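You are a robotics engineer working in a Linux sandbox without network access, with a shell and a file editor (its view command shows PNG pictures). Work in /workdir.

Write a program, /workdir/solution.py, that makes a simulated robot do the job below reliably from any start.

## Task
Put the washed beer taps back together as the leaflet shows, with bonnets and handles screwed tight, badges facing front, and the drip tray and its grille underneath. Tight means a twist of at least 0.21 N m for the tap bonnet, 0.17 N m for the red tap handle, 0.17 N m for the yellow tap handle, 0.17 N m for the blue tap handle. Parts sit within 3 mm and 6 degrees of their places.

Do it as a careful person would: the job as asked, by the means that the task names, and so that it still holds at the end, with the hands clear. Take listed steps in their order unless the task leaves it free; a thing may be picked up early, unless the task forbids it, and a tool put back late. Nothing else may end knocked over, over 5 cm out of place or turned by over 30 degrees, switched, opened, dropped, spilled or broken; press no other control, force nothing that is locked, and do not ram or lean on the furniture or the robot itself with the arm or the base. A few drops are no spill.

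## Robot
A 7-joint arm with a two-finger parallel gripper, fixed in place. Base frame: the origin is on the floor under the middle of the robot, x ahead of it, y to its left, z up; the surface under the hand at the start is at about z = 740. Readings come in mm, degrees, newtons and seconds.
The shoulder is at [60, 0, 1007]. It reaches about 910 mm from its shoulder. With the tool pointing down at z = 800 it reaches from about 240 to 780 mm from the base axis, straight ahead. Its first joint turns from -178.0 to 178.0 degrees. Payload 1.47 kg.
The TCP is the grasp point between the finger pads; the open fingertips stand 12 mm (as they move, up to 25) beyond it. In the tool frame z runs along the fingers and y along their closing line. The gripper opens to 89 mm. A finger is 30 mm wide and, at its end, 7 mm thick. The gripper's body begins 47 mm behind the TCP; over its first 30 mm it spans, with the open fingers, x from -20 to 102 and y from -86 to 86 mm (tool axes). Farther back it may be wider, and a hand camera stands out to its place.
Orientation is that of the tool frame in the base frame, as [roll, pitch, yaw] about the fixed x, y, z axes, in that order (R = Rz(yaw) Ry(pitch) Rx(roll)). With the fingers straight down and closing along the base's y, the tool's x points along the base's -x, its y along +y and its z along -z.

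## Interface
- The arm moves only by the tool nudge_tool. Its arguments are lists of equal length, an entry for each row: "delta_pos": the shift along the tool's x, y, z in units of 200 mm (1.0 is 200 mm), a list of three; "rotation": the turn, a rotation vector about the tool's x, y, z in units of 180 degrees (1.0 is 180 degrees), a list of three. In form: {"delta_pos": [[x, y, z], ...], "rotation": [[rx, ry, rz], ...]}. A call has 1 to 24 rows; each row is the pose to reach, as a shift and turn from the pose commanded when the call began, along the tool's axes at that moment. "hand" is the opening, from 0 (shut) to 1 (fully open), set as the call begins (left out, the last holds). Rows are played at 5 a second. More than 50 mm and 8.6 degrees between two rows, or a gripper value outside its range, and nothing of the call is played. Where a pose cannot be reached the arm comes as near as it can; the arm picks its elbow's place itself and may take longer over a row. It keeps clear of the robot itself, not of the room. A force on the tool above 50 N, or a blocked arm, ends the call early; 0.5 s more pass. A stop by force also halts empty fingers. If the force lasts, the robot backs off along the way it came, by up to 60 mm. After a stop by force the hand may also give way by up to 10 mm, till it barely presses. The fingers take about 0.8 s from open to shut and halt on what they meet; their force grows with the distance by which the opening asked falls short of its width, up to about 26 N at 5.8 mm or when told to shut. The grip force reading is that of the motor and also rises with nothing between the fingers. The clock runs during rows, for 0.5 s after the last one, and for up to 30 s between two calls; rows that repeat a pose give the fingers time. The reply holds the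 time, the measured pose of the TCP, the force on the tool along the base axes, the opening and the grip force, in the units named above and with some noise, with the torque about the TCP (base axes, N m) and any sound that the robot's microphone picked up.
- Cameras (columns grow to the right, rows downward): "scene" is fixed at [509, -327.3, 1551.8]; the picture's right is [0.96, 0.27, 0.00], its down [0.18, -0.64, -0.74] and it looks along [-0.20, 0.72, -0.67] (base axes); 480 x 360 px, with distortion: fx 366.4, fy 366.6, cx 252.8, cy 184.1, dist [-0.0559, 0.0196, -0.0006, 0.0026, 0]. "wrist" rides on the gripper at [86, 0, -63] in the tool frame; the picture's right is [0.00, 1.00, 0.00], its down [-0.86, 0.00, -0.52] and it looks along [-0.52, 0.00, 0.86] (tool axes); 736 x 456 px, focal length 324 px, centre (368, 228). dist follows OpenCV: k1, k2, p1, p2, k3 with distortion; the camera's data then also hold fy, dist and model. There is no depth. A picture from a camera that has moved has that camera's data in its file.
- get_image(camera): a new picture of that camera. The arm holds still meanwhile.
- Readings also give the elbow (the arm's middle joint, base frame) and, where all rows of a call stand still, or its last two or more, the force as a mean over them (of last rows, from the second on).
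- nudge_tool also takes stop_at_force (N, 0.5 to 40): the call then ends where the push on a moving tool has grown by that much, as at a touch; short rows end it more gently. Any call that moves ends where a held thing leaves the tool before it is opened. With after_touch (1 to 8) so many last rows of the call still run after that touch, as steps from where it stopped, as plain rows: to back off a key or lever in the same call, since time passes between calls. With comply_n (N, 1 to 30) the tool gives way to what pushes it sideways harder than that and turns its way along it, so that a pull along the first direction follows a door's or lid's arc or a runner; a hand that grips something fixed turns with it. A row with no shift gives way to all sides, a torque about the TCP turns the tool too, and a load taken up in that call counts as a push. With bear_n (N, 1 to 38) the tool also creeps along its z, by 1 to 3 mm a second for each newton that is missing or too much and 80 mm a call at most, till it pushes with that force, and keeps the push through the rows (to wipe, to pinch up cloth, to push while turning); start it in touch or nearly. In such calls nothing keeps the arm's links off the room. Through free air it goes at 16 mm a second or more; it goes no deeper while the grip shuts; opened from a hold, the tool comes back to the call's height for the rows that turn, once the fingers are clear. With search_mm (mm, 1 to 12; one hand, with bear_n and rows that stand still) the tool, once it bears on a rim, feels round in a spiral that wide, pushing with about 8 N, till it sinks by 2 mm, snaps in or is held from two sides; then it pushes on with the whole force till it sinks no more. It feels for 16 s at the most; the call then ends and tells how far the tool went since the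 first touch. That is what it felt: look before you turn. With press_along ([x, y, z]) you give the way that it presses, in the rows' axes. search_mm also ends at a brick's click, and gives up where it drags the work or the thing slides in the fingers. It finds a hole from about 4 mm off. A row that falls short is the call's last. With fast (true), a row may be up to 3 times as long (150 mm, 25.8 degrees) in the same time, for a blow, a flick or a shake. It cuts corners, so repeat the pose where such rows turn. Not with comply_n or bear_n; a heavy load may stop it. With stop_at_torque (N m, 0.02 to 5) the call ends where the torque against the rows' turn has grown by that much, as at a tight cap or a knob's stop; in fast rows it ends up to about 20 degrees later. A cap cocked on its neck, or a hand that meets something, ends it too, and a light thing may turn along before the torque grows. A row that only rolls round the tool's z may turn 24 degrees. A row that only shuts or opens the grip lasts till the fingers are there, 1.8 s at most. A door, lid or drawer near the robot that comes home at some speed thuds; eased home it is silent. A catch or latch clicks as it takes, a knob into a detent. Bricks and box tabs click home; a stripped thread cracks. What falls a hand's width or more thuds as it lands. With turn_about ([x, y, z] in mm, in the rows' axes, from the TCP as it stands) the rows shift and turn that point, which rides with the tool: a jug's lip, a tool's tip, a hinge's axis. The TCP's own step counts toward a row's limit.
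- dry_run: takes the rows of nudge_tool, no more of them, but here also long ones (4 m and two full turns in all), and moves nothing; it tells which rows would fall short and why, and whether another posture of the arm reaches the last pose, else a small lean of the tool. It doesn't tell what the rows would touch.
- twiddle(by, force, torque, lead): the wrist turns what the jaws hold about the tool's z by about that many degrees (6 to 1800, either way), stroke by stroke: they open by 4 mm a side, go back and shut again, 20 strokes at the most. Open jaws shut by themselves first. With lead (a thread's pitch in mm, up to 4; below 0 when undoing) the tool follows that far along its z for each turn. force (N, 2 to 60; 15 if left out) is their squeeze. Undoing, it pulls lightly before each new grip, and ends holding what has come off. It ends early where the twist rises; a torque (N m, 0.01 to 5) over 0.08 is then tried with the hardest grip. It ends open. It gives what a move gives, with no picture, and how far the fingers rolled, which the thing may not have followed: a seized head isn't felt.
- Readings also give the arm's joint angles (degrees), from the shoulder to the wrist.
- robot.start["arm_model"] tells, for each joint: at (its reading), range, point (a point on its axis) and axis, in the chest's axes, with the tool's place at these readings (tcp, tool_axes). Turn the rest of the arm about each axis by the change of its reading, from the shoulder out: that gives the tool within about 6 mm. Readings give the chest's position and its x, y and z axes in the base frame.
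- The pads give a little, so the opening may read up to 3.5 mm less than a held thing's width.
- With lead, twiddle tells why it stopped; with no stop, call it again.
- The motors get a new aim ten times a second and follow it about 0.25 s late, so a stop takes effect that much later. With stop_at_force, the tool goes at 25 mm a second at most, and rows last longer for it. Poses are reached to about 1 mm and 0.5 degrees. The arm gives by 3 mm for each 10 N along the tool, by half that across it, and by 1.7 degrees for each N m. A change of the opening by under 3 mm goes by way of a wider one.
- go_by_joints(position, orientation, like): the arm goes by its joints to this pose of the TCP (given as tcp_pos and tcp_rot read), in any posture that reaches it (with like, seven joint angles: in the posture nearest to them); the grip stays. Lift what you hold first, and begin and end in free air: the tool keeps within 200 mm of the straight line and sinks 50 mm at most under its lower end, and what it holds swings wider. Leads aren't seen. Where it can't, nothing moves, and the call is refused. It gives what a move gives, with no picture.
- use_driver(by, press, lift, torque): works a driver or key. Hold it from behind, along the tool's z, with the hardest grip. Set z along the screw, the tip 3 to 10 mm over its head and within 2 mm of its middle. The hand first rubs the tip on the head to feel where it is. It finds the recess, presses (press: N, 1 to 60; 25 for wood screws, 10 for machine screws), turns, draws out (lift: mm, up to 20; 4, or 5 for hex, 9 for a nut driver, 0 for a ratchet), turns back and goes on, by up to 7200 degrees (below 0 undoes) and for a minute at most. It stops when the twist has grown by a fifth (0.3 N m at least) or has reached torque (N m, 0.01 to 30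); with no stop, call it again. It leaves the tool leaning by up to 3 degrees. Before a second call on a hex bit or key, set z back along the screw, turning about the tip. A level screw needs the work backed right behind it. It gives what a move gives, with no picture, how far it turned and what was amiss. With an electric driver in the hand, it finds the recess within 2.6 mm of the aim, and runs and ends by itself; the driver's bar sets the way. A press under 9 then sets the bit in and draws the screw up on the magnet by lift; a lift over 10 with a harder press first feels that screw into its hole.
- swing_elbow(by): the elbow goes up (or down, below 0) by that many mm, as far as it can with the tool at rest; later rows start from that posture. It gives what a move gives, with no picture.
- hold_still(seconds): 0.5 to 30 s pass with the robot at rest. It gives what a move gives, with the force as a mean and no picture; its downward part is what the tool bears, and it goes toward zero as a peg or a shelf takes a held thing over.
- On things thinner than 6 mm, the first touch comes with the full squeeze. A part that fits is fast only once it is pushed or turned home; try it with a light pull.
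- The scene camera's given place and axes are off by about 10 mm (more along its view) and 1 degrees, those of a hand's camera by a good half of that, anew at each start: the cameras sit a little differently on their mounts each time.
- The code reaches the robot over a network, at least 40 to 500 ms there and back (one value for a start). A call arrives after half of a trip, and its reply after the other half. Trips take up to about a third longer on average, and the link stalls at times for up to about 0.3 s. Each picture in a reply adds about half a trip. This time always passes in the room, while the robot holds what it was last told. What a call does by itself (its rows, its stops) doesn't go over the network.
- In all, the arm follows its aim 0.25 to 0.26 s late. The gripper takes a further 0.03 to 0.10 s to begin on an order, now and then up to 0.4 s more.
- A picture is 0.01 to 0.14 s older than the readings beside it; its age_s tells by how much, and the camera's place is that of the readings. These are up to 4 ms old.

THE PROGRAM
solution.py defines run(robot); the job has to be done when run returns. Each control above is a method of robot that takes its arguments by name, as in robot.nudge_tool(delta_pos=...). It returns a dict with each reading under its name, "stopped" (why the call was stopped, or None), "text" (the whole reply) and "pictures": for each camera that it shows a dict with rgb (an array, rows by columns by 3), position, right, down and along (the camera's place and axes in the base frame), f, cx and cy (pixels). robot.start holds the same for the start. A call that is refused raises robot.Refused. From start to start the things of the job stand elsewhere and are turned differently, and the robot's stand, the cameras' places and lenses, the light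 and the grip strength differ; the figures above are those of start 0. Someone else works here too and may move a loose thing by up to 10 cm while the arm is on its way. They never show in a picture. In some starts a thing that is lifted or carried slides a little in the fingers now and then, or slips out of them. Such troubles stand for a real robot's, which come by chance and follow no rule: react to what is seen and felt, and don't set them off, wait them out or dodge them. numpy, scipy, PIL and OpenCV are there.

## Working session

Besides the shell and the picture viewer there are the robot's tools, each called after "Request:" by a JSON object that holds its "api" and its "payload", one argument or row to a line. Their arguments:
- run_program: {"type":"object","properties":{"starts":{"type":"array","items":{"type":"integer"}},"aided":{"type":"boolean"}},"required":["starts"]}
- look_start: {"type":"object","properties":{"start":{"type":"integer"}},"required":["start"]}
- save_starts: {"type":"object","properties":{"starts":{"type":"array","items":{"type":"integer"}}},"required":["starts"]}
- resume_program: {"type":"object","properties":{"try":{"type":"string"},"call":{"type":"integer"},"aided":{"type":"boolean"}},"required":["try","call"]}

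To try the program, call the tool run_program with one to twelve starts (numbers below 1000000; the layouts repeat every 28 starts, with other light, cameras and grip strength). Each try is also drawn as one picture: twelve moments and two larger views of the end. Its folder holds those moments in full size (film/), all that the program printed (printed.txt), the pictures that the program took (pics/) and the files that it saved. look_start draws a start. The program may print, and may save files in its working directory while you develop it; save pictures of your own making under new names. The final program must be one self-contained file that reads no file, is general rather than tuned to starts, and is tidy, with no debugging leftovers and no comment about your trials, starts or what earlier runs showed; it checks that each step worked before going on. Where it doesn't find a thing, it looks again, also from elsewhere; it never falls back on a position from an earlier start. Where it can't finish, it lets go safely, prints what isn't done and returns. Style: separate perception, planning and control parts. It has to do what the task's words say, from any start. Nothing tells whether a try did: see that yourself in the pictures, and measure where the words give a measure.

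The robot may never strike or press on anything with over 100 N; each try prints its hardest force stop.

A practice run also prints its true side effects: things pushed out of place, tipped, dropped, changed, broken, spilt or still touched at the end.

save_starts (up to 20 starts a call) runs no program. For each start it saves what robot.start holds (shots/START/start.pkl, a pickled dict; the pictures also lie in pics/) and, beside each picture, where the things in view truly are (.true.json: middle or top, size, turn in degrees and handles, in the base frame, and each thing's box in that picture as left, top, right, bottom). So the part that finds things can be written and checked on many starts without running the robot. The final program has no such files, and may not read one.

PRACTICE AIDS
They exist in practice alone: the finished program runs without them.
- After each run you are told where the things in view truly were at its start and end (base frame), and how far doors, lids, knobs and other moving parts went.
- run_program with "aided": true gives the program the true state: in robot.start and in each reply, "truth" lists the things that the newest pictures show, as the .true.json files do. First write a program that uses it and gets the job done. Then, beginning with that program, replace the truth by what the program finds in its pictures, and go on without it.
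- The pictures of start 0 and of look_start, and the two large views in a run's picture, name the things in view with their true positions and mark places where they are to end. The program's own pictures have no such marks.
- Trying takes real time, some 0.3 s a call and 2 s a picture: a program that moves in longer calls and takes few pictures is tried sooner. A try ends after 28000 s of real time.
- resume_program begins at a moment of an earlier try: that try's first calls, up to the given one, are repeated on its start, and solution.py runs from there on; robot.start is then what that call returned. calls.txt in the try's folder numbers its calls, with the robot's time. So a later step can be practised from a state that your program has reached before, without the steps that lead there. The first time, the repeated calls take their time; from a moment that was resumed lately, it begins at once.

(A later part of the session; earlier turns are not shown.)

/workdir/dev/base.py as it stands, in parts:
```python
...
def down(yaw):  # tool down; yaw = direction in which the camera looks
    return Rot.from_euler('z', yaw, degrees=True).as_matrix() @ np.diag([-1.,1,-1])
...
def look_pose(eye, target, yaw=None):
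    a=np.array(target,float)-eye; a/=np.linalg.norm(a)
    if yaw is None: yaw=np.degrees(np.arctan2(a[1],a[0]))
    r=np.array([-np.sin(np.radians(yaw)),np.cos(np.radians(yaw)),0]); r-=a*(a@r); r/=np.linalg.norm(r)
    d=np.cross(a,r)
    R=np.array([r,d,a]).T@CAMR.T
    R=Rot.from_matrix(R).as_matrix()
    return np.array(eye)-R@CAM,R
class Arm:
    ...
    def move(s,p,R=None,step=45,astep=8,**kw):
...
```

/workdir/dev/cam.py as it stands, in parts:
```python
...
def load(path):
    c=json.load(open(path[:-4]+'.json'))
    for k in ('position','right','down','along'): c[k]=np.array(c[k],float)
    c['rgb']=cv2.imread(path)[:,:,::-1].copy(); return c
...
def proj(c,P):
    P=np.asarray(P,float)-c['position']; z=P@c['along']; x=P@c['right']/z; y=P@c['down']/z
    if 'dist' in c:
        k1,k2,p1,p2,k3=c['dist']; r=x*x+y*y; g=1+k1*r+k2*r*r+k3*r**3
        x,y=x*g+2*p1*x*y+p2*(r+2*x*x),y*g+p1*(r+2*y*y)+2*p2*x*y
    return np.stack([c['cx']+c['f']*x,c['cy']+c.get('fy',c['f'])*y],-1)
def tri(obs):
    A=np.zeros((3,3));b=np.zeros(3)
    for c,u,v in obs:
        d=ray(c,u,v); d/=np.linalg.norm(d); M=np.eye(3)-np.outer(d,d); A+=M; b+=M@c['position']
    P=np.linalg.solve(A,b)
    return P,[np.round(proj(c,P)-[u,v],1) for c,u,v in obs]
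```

View /workdir/v/s1.png

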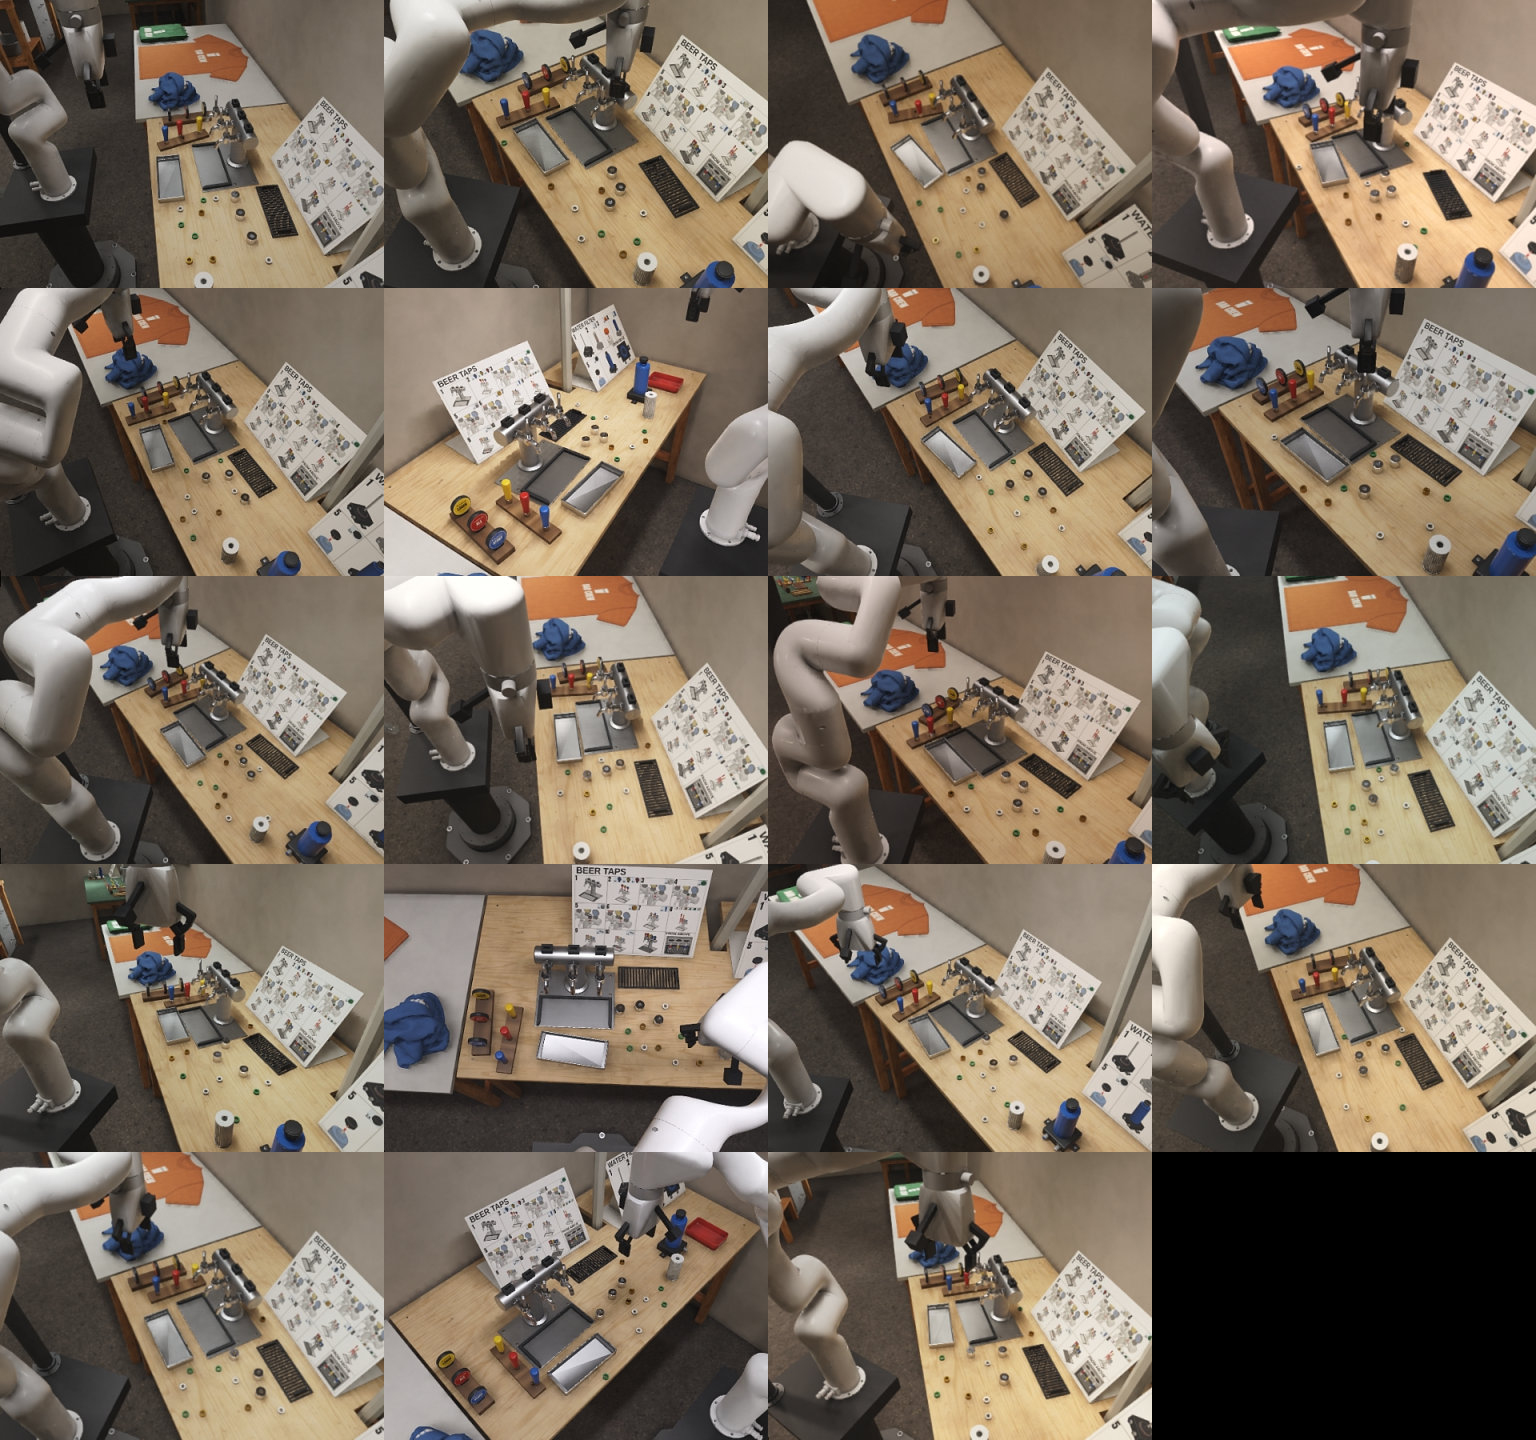

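```bash
cd /workdir; cat dev/base.py > solution.py; cat >> solution.py <<'EOF'
def run(robot):
    a=Arm(robot); log=[]
    def pic(tag,cam='wrist'):
        a.r=robot.hold_still(seconds=0.5)
        r=a.pic(cam); c=dict(r['pictures'][cam]); c['tcp']=a.p; c['R']=a.R; c['tag']=tag; c['cam']=cam; c['q']=a.r['joint angles']; c['opening']=a.r['opening']; log.append(c)
        print(tag,a.p,a.r['joint angles'])
    def go(p,R,**kw):
        a.move(p,R,**kw)
        if 'out of reach' in a.r['text'] or a.r['stopped']: print('!!',p,a.r['text'].split('\n')[-4:],a.r['stopped'])
    def look(eye,t,y=None,tag=''):
        p,R=look_pose(np.array(eye,float),t,y); go(p,R); pic(tag)
    a.r=robot.go_by_joints(position=[400,0,1150],orientation=[180,0,135],like=[0,-10,0,90,0,90,-135]); print(a.r['text'])
    for y in (-45,-100,-160,-220,-270,-315):
        go([420,-50,1050],down(y)); pic('cal%d'%y)
    for y in (-220,-130): go([420,-50,1100],down(y))
    look([300,-100,1050],[520,-150,740],-30,'cal_t1')
    look([480,-50,1150],[480,-100,740],-60,'cal_t2')
    go([420,100,1150],down(-30))
    look([420,165,1170],[550,165,900],-10,'top')
    look([540,165,1170],[570,165,900],-10,'top2')
    look([400,165,1080],[540,165,980],0,'front_hi')
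    look([340,165,980],[540,165,940],0,'front')
    look([330,165,900],[540,165,780],0,'front_lo')
    go([400,200,1080],down(-20))
    look([330,300,950],[440,380,780],None,'racks')
    look([300,400,900],[450,400,790],0,'racks2')
    go([400,350,1100],down(-20))
    look([530,420,1000],[540,240,960],-90,'side_left')
    look([480,400,900],[500,240,780],-90,'side_left_lo')
    go([450,300,1150],down(-90))
    go([450,-50,1150],down(-90))
    look([420,-100,900],[500,-100,740],-40,'parts')
    go([450,-50,1150],down(-130)); go([450,-50,1150],down(-260))
    look([540,-110,1000],[540,90,960],90,'side_right')
    look([500,-120,900],[520,40,760],90,'side_right_lo')
    go([450,-50,1150],down(-260)); go([450,-50,1150],down(-130))
    go([200,420,1350],down(-45)); pic('g1','scene')
    go([200,420,1350],down(-135),hand=0.2); pic('g2','scene'); pic('closed')
    go([200,420,1350],down(-225)); pic('g3','scene')
    pickle.dump(log,open('log.pkl','wb'))
EOF
```

```text
(no output)
```

Request:
{"api": "run_program", "payload": {
  "starts": [4]
}}

```text
start 4: the program ran to its end; ended at 107 s after 83 calls; force stops 0; side effects: none; picture: runs/006_start4/film.png
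truly, at the start (base frame, mm): ball washer middle [586.0, 25.0, 745.0], turned -134.0 degrees; seal ring middle [483.0, -241.0, 744.0], turned -79.0 degrees; brass collar middle [393.0, -87.0, 746.0], turned -58.0 degrees; red badge middle [484.0, 431.0, 785.0], turned -85.0 degrees; ball washer middle [620.0, -247.0, 745.0], turned 50.0 degrees; seal ring middle [307.0, -71.0, 744.0], turned 168.0 degrees; brass collar middle [466.0, -5.0, 746.0], turned -122.0 degrees; yellow badge middle [564.0, 438.0, 785.0], turned -85.0 degrees; ball washer middle [413.0, -134.0, 745.0], turned 43.0 degrees; seal ring middle [419.0, -20.0, 744.0], turned 40.0 degrees; brass collar middle [435.0, -223.0, 746.0], turned -151.0 degrees; blue badge middle [405.0, 425.0, 785.0], turned -85.0 degrees; drip tray middle [383.0, 160.0, 752.0], turned -88.0 degrees; drip grille middle [652.0, -103.0, 751.0], turned -90.0 degrees; tap bonnet middle [546.0, -23.0, 755.0], turned 55.0 degrees; red tap handle middle [410.0, 344.0, 796.0], turned 147.0 degrees
truly, at the end (base frame, mm): ball washer middle [586.0, 25.0, 745.0], turned -134.0 degrees; seal ring middle [483.0, -241.0, 744.0], turned -79.0 degrees; brass collar middle [393.0, -87.0, 746.0], turned -58.0 degrees; red badge middle [484.0, 431.0, 785.0], turned -85.0 degrees; ball washer middle [620.0, -247.0, 745.0], turned 50.0 degrees; seal ring middle [307.0, -71.0, 744.0], turned 168.0 degrees; brass collar middle [466.0, -5.0, 746.0], turned -122.0 degrees; yellow badge middle [564.0, 438.0, 785.0], turned -85.0 degrees; ball washer middle [413.0, -134.0, 745.0], turned 43.0 degrees; seal ring middle [419.0, -20.0, 744.0], turned 40.0 degrees; brass collar middle [435.0, -223.0, 746.0], turned -151.0 degrees; blue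 badge middle [405.0, 425.0, 785.0], turned -85.0 degrees; drip tray middle [383.0, 160.0, 752.0], turned -88.0 degrees; drip grille middle [652.0, -103.0, 751.0], turned -90.0 degrees; tap bonnet middle [546.0, -23.0, 755.0], turned 55.0 degrees; red tap handle middle [410.0, 344.0, 796.0], turned 147.0 degrees
 160.4 1099.8] [37.0, 2.4, -21.0, 92.0, 7.2, 89.5, -156.3]
!! [ 591.04631441  157.9149893  1076.67756749] ['out of reach, approached as far as the arm can: row 3 (row 3: the arm is stretched; short by 8.0 mm and 2.0 degrees)', "joints allow a turn about the tool's z of: [330.0, -20.0]", 'chest position: [0.1, -0.1, 1007.0]', 'chest axes: [[1.0, -0.0001, -0.0001], [0.0001, 1.0, 0.0], [0.0001, 0.0, 1.0]]'] None
top2 [ 582.5  156.6 1078.5] [14.9, 50.3, -16.0, 22.6, 23.9, 129.2, -156.6]
front_hi [ 503.1  165.2 1056.3] [54.5, -19.3, -26.9, 126.6, -24.7, 51.9, -140.5]
front [ 444.3  166.2 1001.1] [36.5, -33.4, -9.2, 156.2, -65.7, 27.0, -100.4]
front_lo [434.5 163.6 886.4] [40.3, -16.7, -17.7, 156.2, -54.6, 19.4, -108.7]
racks [405.2 353.9 897.9] [62.4, 4.8, -16.4, 125.6, 0.1, 42.5, -169.8]
racks2 [403.7 400.9 874.6] [76.4, 11.3, -23.0, 125.4, -25.3, 33.0, -105.9]
side_left [ 536.6  314.6 1018.3] [57.4, 60.4, -35.0, 28.7, -11.2, 120.7, -64.5]
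side_left_lo [490.6 295.5 873.2] [70.8, 27.5, -33.2, 102.0, -6.3, 65.0, -51.6]
parts [ 493.4 -127.6  825.7] [83.7, -54.2, -99.3, 123.4, -43.2, 59.5, -138.8]
side_right [ 540.6   -5.2 1019.8] [19.0, 14.0, -45.1, 103.1, 50.6, 94.5, 53.5]
side_right_lo [508.9 -19.8 866.3] [31.9, 5.1, -41.8, 131.4, 30.1, 47.3, 62.6]
!! [200, 420, 1350] ['out of reach, approached as far as the arm can: row 12 (row 12: the arm is stretched; short by 34.0 mm and 5.0 degrees)', "joints allow a turn about the tool's z of: [240.0, -110.0]", 'chest position: [-0.0, -0.1, 1007.0]', 'chest axes: [[1.0, 0.0, 0.0], [0.0, 1.0, 0.0], [0.0, 0.0, 1.0]]'] None
g1 [ 234.5  354.9 1324.2] [71.2, 18.8, -17.8, 24.6, 8.7, 137.2, -62.9]
!! [200, 420, 1350] ['out of reach, approached as far as the arm can: row 1 (row 1: the arm is stretched; short by 5.0 mm and 4.0 degrees)', "joints allow a turn about the tool's z of: [240.0, -120.0]", 'chest position: [-0.0, -0.1, 1007.0]', 'chest axes: [[1.0, 0.0, 0.0], [0.0, 1.0, 0.0], [0.0, 0.0, 1.0]]'] None
g2 [ 232.8  357.7 1323.4] [71.3, 19.7, -17.8, 23.4, 8.8, 137.6, -58.7]
closed [ 232.8  357.7 1323.4] [71.3, 19.7, -17.8, 23.4, 8.8, 137.6, -58.7]
!! [200, 420, 1350] ['out of reach, approached as far as the arm can: row 2 (row 2: the arm is stretched; short by 4.0 mm and 4.0 degrees)', "joints allow a turn about the tool's z of: [220.0, -130.0]", 'chest position: [-0.0, -0.1, 1007.0]', 'chest axes: [[1.0, 0.0, 0.0], [0.0, 1.0, 0.0], [0.0, 0.0, 1.0]]'] None
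g3 [ 229.3  361.1 1322.8] [70.5, 17.5, -12.0, 27.3, 5.3, 135.5, -45.3]
```

```bash
cd /workdir; ls runs/006_start4; head -32 runs/006_start4/printed.txt | cut -c1-170 | grep -v '^!!' ; python3 -c "
import pickle,cv2,numpy as np
L=pickle.load(open('runs/006_start4/log.pkl','rb'))
D={c['tag']:c for c in L}
def im(t): return D[t]['rgb'][::-1,::-1,::-1]
cv2.imwrite('v/a.png',np.vstack([np.hstack([im('front_hi'),im('front')]),np.hstack([im('front_lo'),im('side_right')]),np.hstack([im('racks'),im('racks2')])]))
cv2.imwrite('v/b.png',np.vstack([np.hstack([im('side_left'),im('side_left_lo')]),np.hstack([im('side_right_lo'),im('parts')]),np.hstack([im('top2'),im('closed')])]))
"
```

```text
calls.txt
film
film.png
log.pkl
pics
printed.txt
solution.py
time_s: 2.4
tcp_pos: [400.0, 0.0, 1150.1]
tcp_rot: [-180.0, 0.0, 134.9]
force: [-0.3, -0.1, 0.3]
ft_torque: [-0.01, 0.01, 0.0]
opening: 88.6
grasp_force: 0.0
joint angles: [13.0, -24.6, -9.3, 110.2, -3.9, 94.2, -130.7]
elbow: [-12.1, -26.5, 1296.8]
chest position: [-0.0, -0.1, 1007.0]
chest axes: [[1.0, 0.0, 0.0], [0.0, 1.0, 0.0], [0.0, 0.0, 1.0]]
cal-45 [ 417.7  -50.4 1050.1] [11.1, -24.0, -15.6, 125.7, -6.4, 77.6, -136.9]
cal-100 [ 422.1  -50.  1049.9] [2.2, -22.3, -8.3, 125.1, -3.3, 77.1, -84.8]
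cal-160 [ 420.3  -49.5 1050.8] [-7.3, -22.4, -0.5, 125.2, -0.2, 77.2, -27.8]
cal-220 [ 419.9  -49.8 1048.5] [-16.8, -22.8, 7.3, 125.7, 3.0, 76.9, 29.4]
cal-270 [ 419.6  -50.  1050.6] [-24.9, -23.3, 14.1, 125.1, 5.4, 77.7, 76.9]
cal-315 [ 420.6  -50.7 1049.8] [-34.6, -24.4, 21.8, 125.1, 8.9, 77.9, 118.5]
cal_t1 [ 386.4 -129.5  994.3] [14.3, -34.3, -34.6, 139.6, -12.3, 64.7, -166.6]
cal_t2 [ 501.1  -96.7 1056.3] [13.7, 16.4, -40.7, 84.9, 21.4, 105.8, -145.6]
top [ 504.   160.4 1099.8] [37.0, 2.4, -21.0, 92.0, 7.2, 89.5, -156.3]
top2 [ 582.5  156.6 1078.5] [14.9, 50.3, -16.0, 22.6, 23.9, 129.2, -156.6]
front_hi [ 503.1  165.2 1056.3] [54.5, -19.3, -26.9, 126.6, -24.7, 51.9, -140.5]
front [ 444.3  166.2 1001.1] [36.5, -33.4, -9.2, 156.2, -65.7, 27.0, -100.4]
front_lo [434.5 163.6 886.4] [40.3, -16.7, -17.7, 156.2, -54.6, 19.4, -108.7]
racks [405.2 353.9 897.9] [62.4, 4.8, -16.4, 125.6, 0.1, 42.5, -169.8]
racks2 [403.7 400.9 874.6] [76.4, 11.3, -23.0, 125.4, -25.3, 33.0, -105.9]
side_left [ 536.6  314.6 1018.3] [57.4, 60.4, -35.0, 28.7, -11.2, 120.7, -64.5]
side_left_lo [490.6 295.5 873.2] [70.8, 27.5, -33.2, 102.0, -6.3, 65.0, -51.6]
parts [ 493.4 -127.6  825.7] [83.7, -54.2, -99.3, 123.4, -43.2, 59.5, -138.8]
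side_right [ 540.6   -5.2 1019.8] [19.0, 14.0, -45.1, 103.1, 50.6, 94.5, 53.5]
side_right_lo [508.9 -19.8 866.3] [31.9, 5.1, -41.8, 131.4, 30.1, 47.3, 62.6]
```

View /workdir/v/a.png

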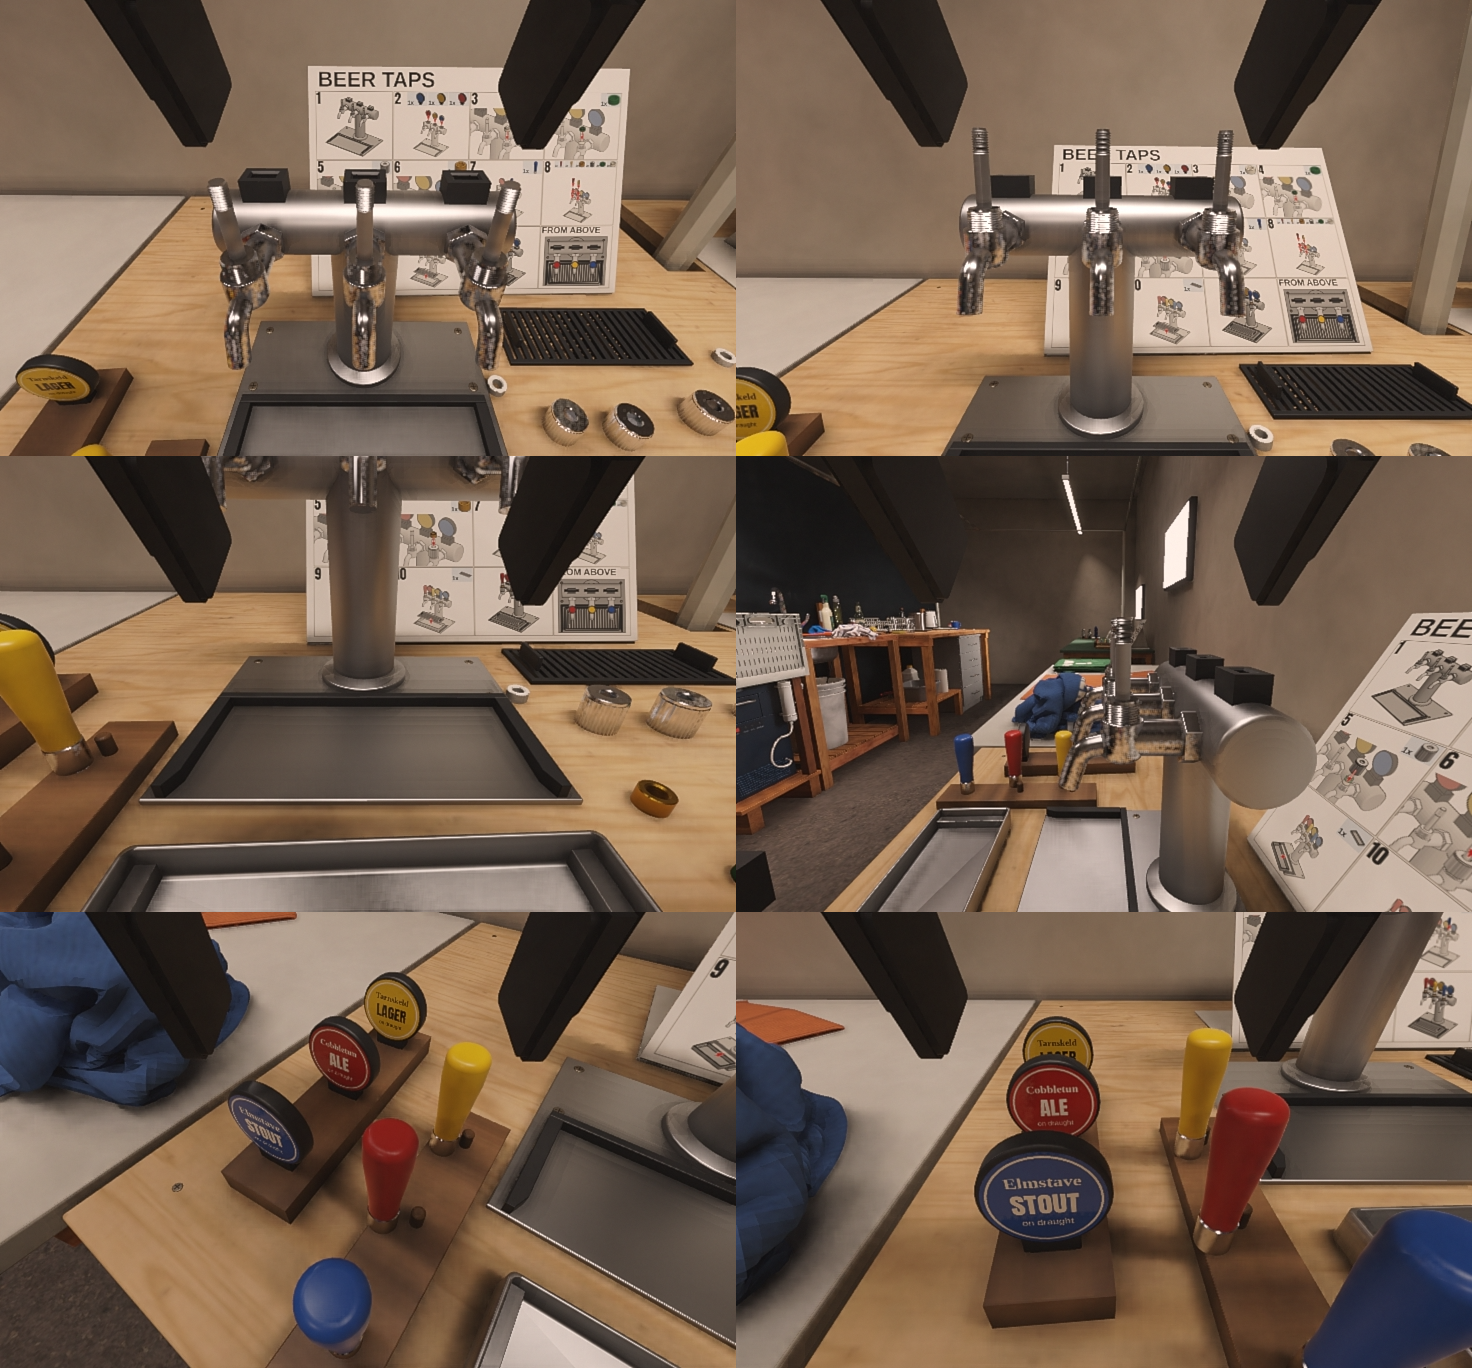

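View /workdir/v/b.png

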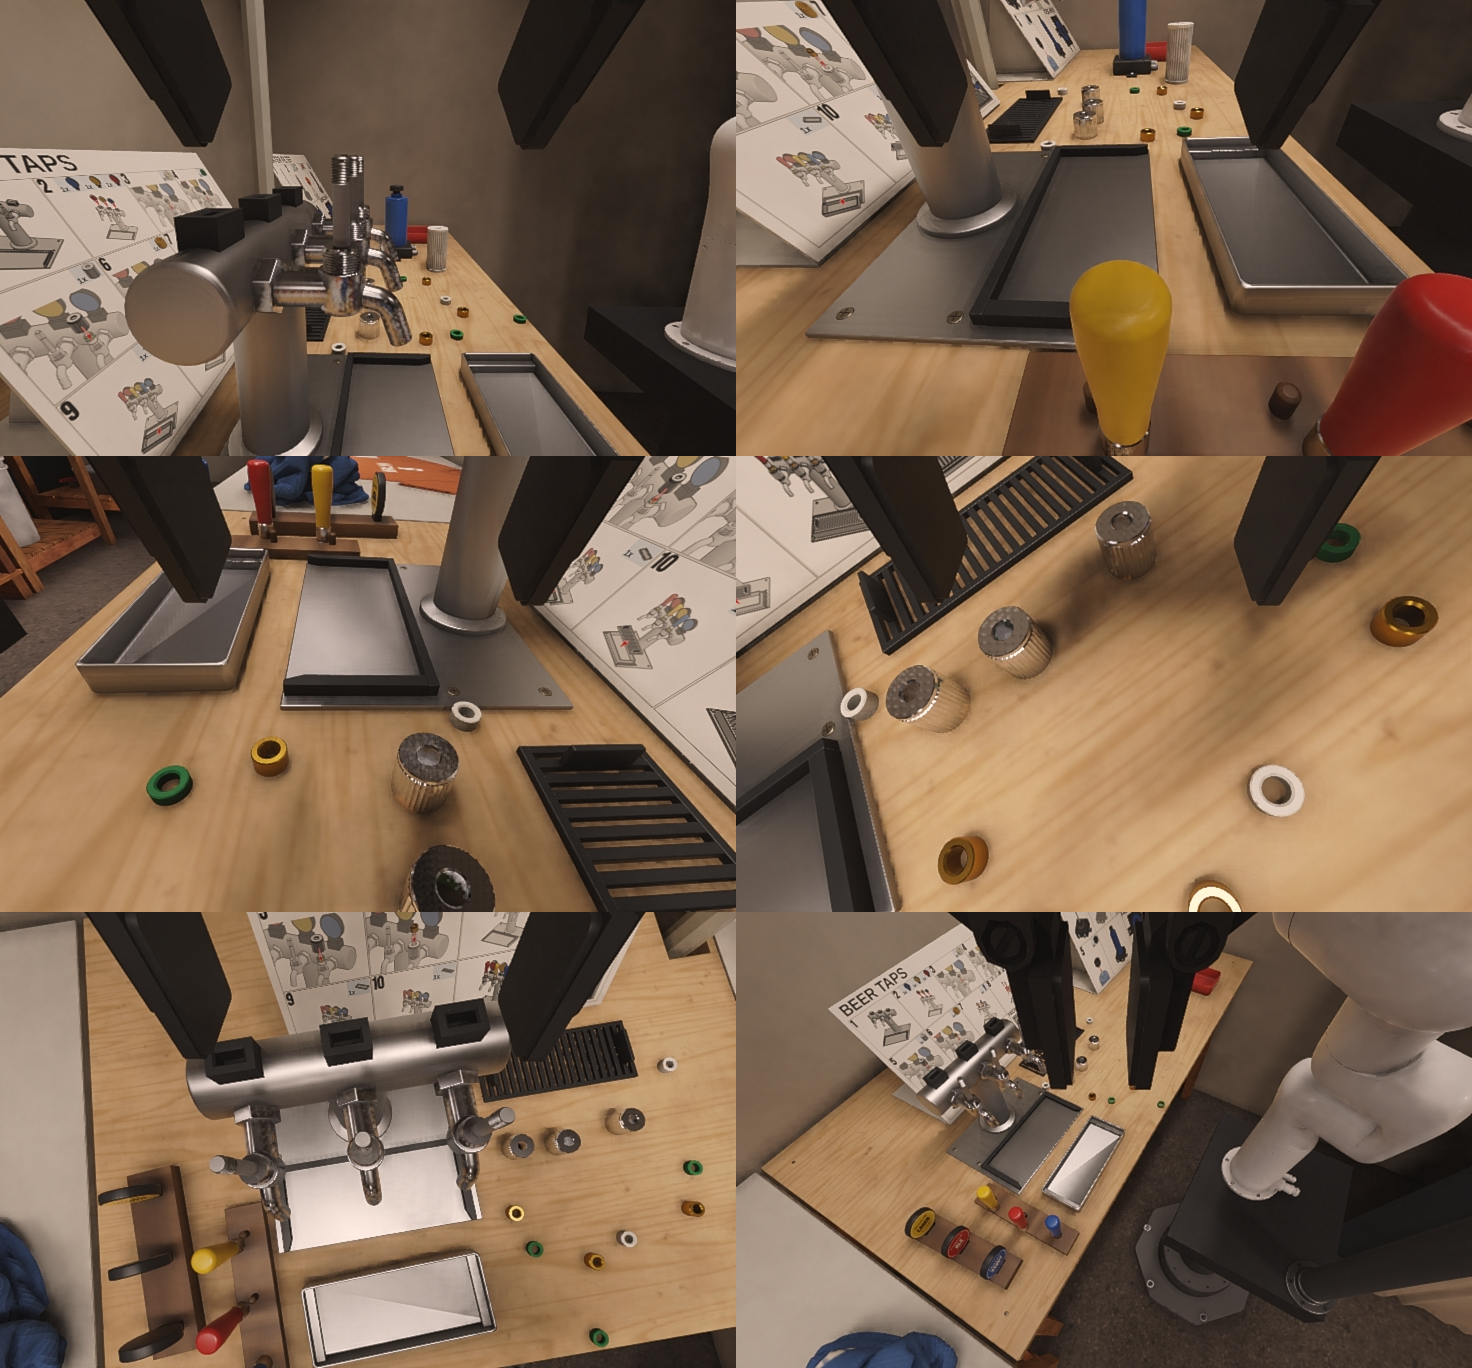

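```bash
cd /workdir
python3 -c "
import pickle,numpy as np
from scipy.spatial.transform import Rotation as Rot
np.set_printoptions(precision=3,suppress=True,linewidth=200)
for i in range(0,28,4):
    s=pickle.load(open(f'shots/{i}/start.pkl','rb')); w=s['pictures']['wrist']
    R=Rot.from_euler('xyz',s['tcp_rot'],degrees=True).as_matrix()
    print(i,R.T@(w['position']-s['tcp_pos']),R.T@w['right'],R.T@w['along'])
L=pickle.load(open('runs/006_start4/log.pkl','rb'))
for w in L[::2]:
    if w['cam']=='wrist':
        R=w['R']; print(w['tag'],R.T@(w['position']-w['tcp']),R.T@w['right'],R.T@w['along'],w['age_s'])
"
cat > dev/cal.py <<'EOF'
import pickle,numpy as np,cv2,time
from scipy.spatial.transform import Rotation as Rot
from scipy.optimize import least_squares
np.set_printoptions(precision=3,suppress=True,linewidth=200)
def feats(c):
    g=cv2.cvtColor(c['rgb'],cv2.COLOR_RGB2GRAY)
    m=np.full(g.shape,255,np.uint8)
    cv2.fillPoly(m,[np.array([[0,456],[0,400],[120,380],[185,295],[235,295],[255,370],[225,456]]),np.array([[736,456],[736,400],[620,380],[560,295],[510,295],[485,370],[515,456]])],0)
    k,d=cv2.SIFT_create(nfeatures=3000,contrastThreshold=0.015,enable_precise_upscale=True).detectAndCompute(g,m)
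    return np.array([p.pt for p in k]),d
def pose(c,x):
    A=np.array([c['right'],c['down'],c['along']]).T
    return c['position']+A@x[:3],A@Rot.from_rotvec(x[3:6],degrees=True).as_matrix()
def calib(L,free):
    F=[feats(c) for c in L]; M=[]
    for i in range(len(L)):
        for j in range(i):
            ms=cv2.BFMatcher().knnMatch(F[i][1],F[j][1],k=2)
            ms=[a for a,b in ms if a.distance<0.75*b.distance]
            if len(ms)>5: M.append((i,j,F[i][0][[m.queryIdx for m in ms]],F[j][0][[m.trainIdx for m in ms]]))
    def res(x):
        P=[pose(c,x) for c in L]; out=[]; f=324*(1+x[6]/100)
        for i,j,a,b in M:
            def ry(k,u):
                q=(u-[368+x[7],228+x[8]])/f; q=q*(1+x[9]*(q**2).sum(1,keepdims=True)); return np.c_[q,np.ones(len(u))]@P[k][1].T
            ra,rb=ry(i,a),ry(j,b); t=P[j][0]-P[i][0]
            na,nb=np.cross(t,rb),np.cross(ra,t)
            e=(ra*na).sum(1)
            out.append(f*e/np.sqrt(((na@P[i][1][:,:2])**2).sum(1)+((nb@P[j][1][:,:2])**2).sum(1)))
        return np.concatenate(out)
    x=np.zeros(10); x[7:9]=-0.5
    for s in (5,1.5,0.5):
        def fn(y):
            z=x.copy(); z[free]=y; return res(z)
        r=least_squares(fn,x[free],loss='cauchy',f_scale=s); x[free]=r.x
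    e=res(x); print(len(e),(abs(e)<1).sum(),np.median(abs(e)),x)
    return x
if __name__=='__main__':
    L=[c for c in pickle.load(open('runs/006_start4/log.pkl','rb')) if c['cam']=='wrist']
    t=time.time(); calib(L[:6],[0,1,3,4,5]); print(time.time()-t)
    calib(L[:10],list(range(6))); calib(L[:10],list(range(10)))
    calib(L,list(range(10))); calib(L,list(range(9))); x=calib(L,list(range(6))); np.save('dev/x4.npy',x)
EOF
python3 dev/cal.py
```

```text
0 [ 87.6  -0.  -64.1] [-0.001  1.     0.   ] [-0.517 -0.001  0.856]
4 [ 86.9   1.3 -64.1] [-0.     1.     0.001] [-0.517 -0.     0.856]
8 [ 85.6   0.8 -64.1] [0.001 1.    0.001] [-0.517 -0.001  0.856]
12 [ 86.988   1.2   -64.052] [-0.     1.    -0.001] [-0.516  0.001  0.856]
16 [ 86.3  -1.  -64.2] [-0.001  1.     0.   ] [-0.516 -0.     0.857]
20 [ 85.4   0.5 -63.8] [ 0.  1. -0.] [-0.518  0.     0.855]
24 [ 86.    1.1 -63.9] [-0.001  1.    -0.002] [-0.518  0.001  0.855]
cal-45 [ 87.611   0.212 -64.3  ] [ 0.  1. -0.] [-0.518  0.     0.856] 0.034
cal-160 [ 86.09   -1.144 -64.   ] [-0.001  1.    -0.   ] [-0.518  0.     0.855] 0.014
cal-270 [ 84.712   0.524 -64.251] [ 0.  1. -0.] [-0.515  0.     0.857] 0.038
cal_t1 [ 86.883   1.126 -63.794] [0.001 1.    0.002] [-0.518 -0.001  0.856] 0.041
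top [ 86.714   1.457 -63.996] [0.    1.    0.002] [-0.517 -0.001  0.856] 0.036
front_hi [ 86.148   1.188 -64.304] [0.001 1.    0.001] [-0.517 -0.001  0.856] 0.022
front_lo [ 86.073   1.24  -64.306] [0.001 1.    0.   ] [-0.518  0.     0.856] 0.042
racks2 [ 86.311   1.132 -64.428] [0. 1. 0.] [-0.517 -0.     0.856] 0.014
side_left_lo [ 86.805  -0.323 -64.578] [ 0.  1. -0.] [-0.517  0.001  0.856] 0.042
side_right [ 84.735   0.862 -62.866] [-0.  1.  0.] [-0.517 -0.     0.856] 0.038
closed [ 87.382   0.034 -64.1  ] [-0.001  1.     0.   ] [-0.518 -0.001  0.855] 0.018
1219 629 0.8329458545859613 [ 3.379 -5.764  0.    -0.246 -1.687  1.706  0.    -0.5   -0.5    0.   ]
2.107912302017212
3444 1646 1.4332575303331618 [-0.318 -0.945  6.605 -0.267 -0.485 -0.272  0.    -0.5   -0.5    0.   ]
3444 1645 1.421175810933645 [-0.315 -0.98   5.365 -0.259 -0.509 -0.261  0.221 -0.627 -0.639 -0.001]
9697 3037 31.22499075571376 [-0.635 -0.686  5.696 -0.236 -0.495 -0.294  0.003 -0.822 -0.59  -0.001]
9697 3034 31.26913644649713 [-0.634 -0.74   6.067 -0.254 -0.483 -0.297 -0.012 -0.753 -0.534  0.   ]
9697 3029 31.27234970736239 [-0.461 -0.714  6.017 -0.256 -0.467 -0.298  0.    -0.5   -0.5    0.   ]
```

```bash
cd /workdir; cat > dev/t1.py <<'EOF'
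import sys; sys.path.insert(0,'dev')
import cal
from cal import *
L=[c for c in pickle.load(open('runs/006_start4/log.pkl','rb')) if c['cam']=='wrist']
for w in L:
    A=np.array([w['right'],w['down'],w['along']]).T
    print(w['tag'],w['tcp'],w['position']-w['tcp']-w['R']@[86,0,-63])
import copy
L2=copy.deepcopy(L)
for w in L2: w['position']=w['tcp']+w['R']@[86,0,-63]
src=open('dev/cal.py').read().replace("np.median(abs(e)),x)","np.median(abs(e[abs(e)<1.5])),x)")
exec(src.split("if __name__")[0])
calib(L,list(range(6))); calib(L2,list(range(6)))
EOF
python3 dev/t1.py
```

```text
cal-45 [ 417.7  -50.4 1050.1] [-0.989  1.289  1.3  ]
cal-100 [ 422.1  -50.  1049.9] [-0.186  1.381  1.   ]
cal-160 [ 420.3  -49.5 1050.8] [-0.31   1.104  1.   ]
cal-220 [ 419.9  -49.8 1048.5] [-0.112  0.979  1.1  ]
cal-270 [ 419.6  -50.  1050.6] [-0.52  1.29  1.25]
cal-315 [ 420.6  -50.7 1049.8] [-0.689  0.956  1.25 ]
cal_t1 [ 386.4 -129.5  994.3] [-0.434  1.307  0.884]
cal_t2 [ 501.1  -96.7 1056.3] [-0.554  1.319  1.029]
top [ 504.   160.4 1099.8] [-0.404  1.447  1.17 ]
top2 [ 582.5  156.6 1078.5] [-0.796  1.216  0.949]
front_hi [ 503.1  165.2 1056.3] [-0.653  1.19   1.136]
front [ 444.3  166.2 1001.1] [-1.015  1.145  1.161]
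front_lo [434.5 163.6 886.4] [-0.705  1.24   1.101]
racks [405.2 353.9 897.9] [-0.944  1.266  0.901]
racks2 [403.7 400.9 874.6] [-0.839  1.121  1.208]
side_left [ 536.6  314.6 1018.3] [-0.412  1.442  0.852]
side_left_lo [490.6 295.5 873.2] [-0.503  1.311  1.128]
parts [ 493.4 -127.6  825.7] [-0.565  0.875  1.052]
side_right [ 540.6   -5.2 1019.8] [-0.867  0.946  0.844]
side_right_lo [508.9 -19.8 866.3] [-0.622  0.825  1.007]
closed [ 232.8  357.7 1323.4] [-0.656  1.218  1.1  ]
9697 3029 0.20250195898215886 [-0.461 -0.714  6.017 -0.256 -0.467 -0.298  0.    -0.5   -0.5    0.   ]
9697 3016 0.20821541082310122 [-0.38  -0.677  5.856 -0.233 -0.478 -0.296  0.    -0.5   -0.5    0.   ]
```

```bash
cd /workdir; cat > dev/geo.py <<'EOF'
import sys; sys.path.insert(0,'/workdir/dev')
from cal import *
from cam import proj,ray,onz,tri
def loadlog(path,x):
    L=[c for c in pickle.load(open(path,'rb')) if c['cam']=='wrist']
    b=np.mean([w['position']-w['tcp']-w['R']@[86,0,-63] for w in L],0)
    for c in L:
        p,A=pose(c,x); c['position']=p-b; c['right'],c['down'],c['along']=A.T; c['cx']=367.5;c['cy']=227.5
    return {c['tag']:c for c in L}
def ortho(c,o,u,v,ur,vr,s,grid=10,gam=0.75):
    U,V=np.meshgrid(np.arange(ur[0],ur[1],1/s),np.arange(vr[1],vr[0],-1/s))
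    P=np.array(o,float)+U[...,None]*np.array(u)+V[...,None]*np.array(v)
    q=proj(c,P).astype(np.float32)
    im=cv2.remap(c['rgb'],q[...,0],q[...,1],cv2.INTER_CUBIC)[...,::-1].copy()
    im=(255*(im/255.)**gam).astype(np.uint8)
    ov=im.copy()
    for a in range(int(np.ceil(ur[0]/grid))*grid,ur[1],grid):
        x=int(round((a-ur[0])*s)); cv2.line(ov,(x,0),(x,im.shape[0]),(0,255,255),1)
        cv2.putText(im,str(a),(x+1,10),0,0.35,(0,255,0),1); cv2.putText(ov,str(a),(x+1,10),0,0.35,(0,255,0),1)
    for a in range(int(np.ceil(vr[0]/grid))*grid,vr[1],grid):
        y=int(round((vr[1]-a)*s)); cv2.line(ov,(0,y),(im.shape[1],y),(0,255,255),1)
        cv2.putText(im,str(a),(1,y-1),0,0.35,(0,255,0),1); cv2.putText(ov,str(a),(1,y-1),0,0.35,(0,255,0),1)
    return cv2.addWeighted(im,0.75,ov,0.25,0)
def tile(ims,n):
    h=max(i.shape[0] for i in ims); w=max(i.shape[1] for i in ims)
    ims=[np.pad(i,((0,h-i.shape[0]),(0,w-i.shape[1]),(0,0))) for i in ims]
    while len(ims)%n: ims.append(ims[0]*0)
    return np.vstack([np.hstack(ims[k:k+n]) for k in range(0,len(ims),n)])
EOF
cat > dev/t2.py <<'EOF'
from geo import *
D=loadlog('/workdir/runs/006_start4/log.pkl',np.load('/workdir/dev/x4.npy'))
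def F(t,u,v): return (D[t],735-u,455-v)
print('washer',tri([F('parts',1276-736,790-456),F('top2',627,1238-912)]))
print('studL',tri([F('front_hi',217,183),F('front',979-736,130),F('side_left',345,156),F('top2',216,1162-912)]))
print('studM',tri([F('front_hi',364,183),F('front',1103-736,130),F('top2',365,1136-912)]))
print('studR',tri([F('front_hi',511,184),F('front',1226-736,131),F('side_right',1122-736,621-456),F('top2',507,1113-912)]))
print('plate FR',tri([F('front_lo',582,799-456),F('side_right_lo',281,707-456),F('top2',482,1219-912)]))
print('plate BR',tri([F('front_lo',479,657-456),F('side_right_lo',572,706-456),F('parts',831-736,631-456)]))
print('plate BL',tri([F('front_lo',247,657-456),F('side_left_lo',807-736,332),F('front_hi',261,321)]))
print('plate FL',tri([F('front_lo',139,799-456),F('racks',486,1207-912)]))
cv2.imwrite('/workdir/v/a.png',tile([ortho(D['side_right'],(0,94,0),(1,0,0),(0,0,1),(480,650),(890,1015),4.4),ortho(D['front'],(540,0,0),(0,1,0),(0,0,1),(70,240),(890,1015),4.4)],2))
EOF
cd dev; python3 t2.py
```

```text
washer (array([ 412.827, -134.646,  746.635]), [array([0.2, 0.4]), array([ 0. , -0.1])])
studL (array([552.193, 240.641, 998.13 ]), [array([ 0.8, -0.3]), array([-0.4,  0.6]), array([3.5, 0.2]), array([-1.4, -3.1])])
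studM (array([554.091, 164.3  , 998.444]), [array([-1.6,  0.6]), array([-0.8, -0.5]), array([ 2.4, -0.8])])
studR (array([553.185,  88.576, 997.904]), [array([-0.6, -1.5]), array([ 0.1, -1.5]), array([-1.7,  3. ]), array([ 0.6, -1.4])])
plate FR (array([465.689,  35.054, 744.275]), [array([-0.9, -1.1]), array([1.4, 0.9]), array([0.3, 1.2])])
plate BR (array([667.364,  33.898, 744.27 ]), [array([-0. , -0.6]), array([ 0.4, -0.9]), array([2.2, 1. ])])
plate BL (array([667.775, 294.113, 744.521]), [array([-1.3,  0.7]), array([ 0. , -0.9]), array([ 0.8, -0.5])])
plate FL (array([464.364, 293.255, 744.992]), [array([ 1. , -2.1]), array([-1.2,  1.3])])
```

View /workdir/v/a.png

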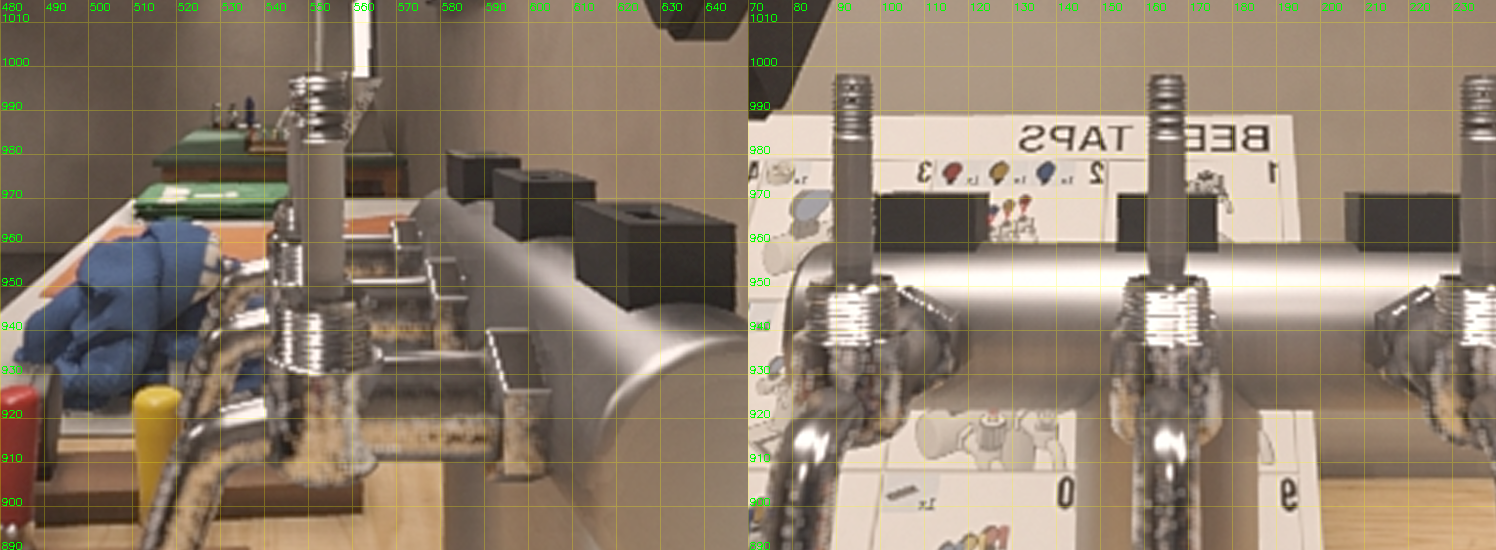

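```bash
cd /workdir/dev; cat > t3.py <<'EOF'
from geo import *
D=loadlog('/workdir/runs/006_start4/log.pkl',np.load('/workdir/dev/x4.npy'))
X,Y,Z=np.eye(3)
ims=[ortho(D['side_right'],(0,88.3,0),X,Z,(500,660),(870,1010),3.1),
ortho(D['side_left'],(0,240.3,0),X,Z,(500,660),(870,1010),3.1),
ortho(D['front'],(552,0,0),Y,Z,(70,230),(870,1010),3.1),
ortho(D['top2'],(0,0,964),X,Y,(590,670),(120,210),4.8),
ortho(D['top'],(0,0,964),X,Y,(590,670),(120,210),4.8),
ortho(D['front_hi'],(0,0,964),X,Y,(590,670),(120,210),4.8)]
cv2.imwrite('/workdir/v/a.png',tile(ims,3))
ims=[ortho(D['side_right_lo'],(0,0,754),X,Y,(450,680),(20,310),2.15,20),ortho(D['front_lo'],(0,0,754),X,Y,(450,680),(20,310),2.15,20),ortho(D['side_left_lo'],(0,0,754),X,Y,(450,680),(20,310),2.15,20),
ortho(D['racks2'],(400,0,0),Y,Z,(380,470),(740,840),5),ortho(D['racks2'],(410,0,0),Y,Z,(310,390),(740,850),5),ortho(D['side_right_lo'],(0,0,745),X,Y,(590,710),(-90,30),4)]
cv2.imwrite('/workdir/v/b.png',tile(ims,3))
EOF
python3 t3.py
```

```text
(no output)
```

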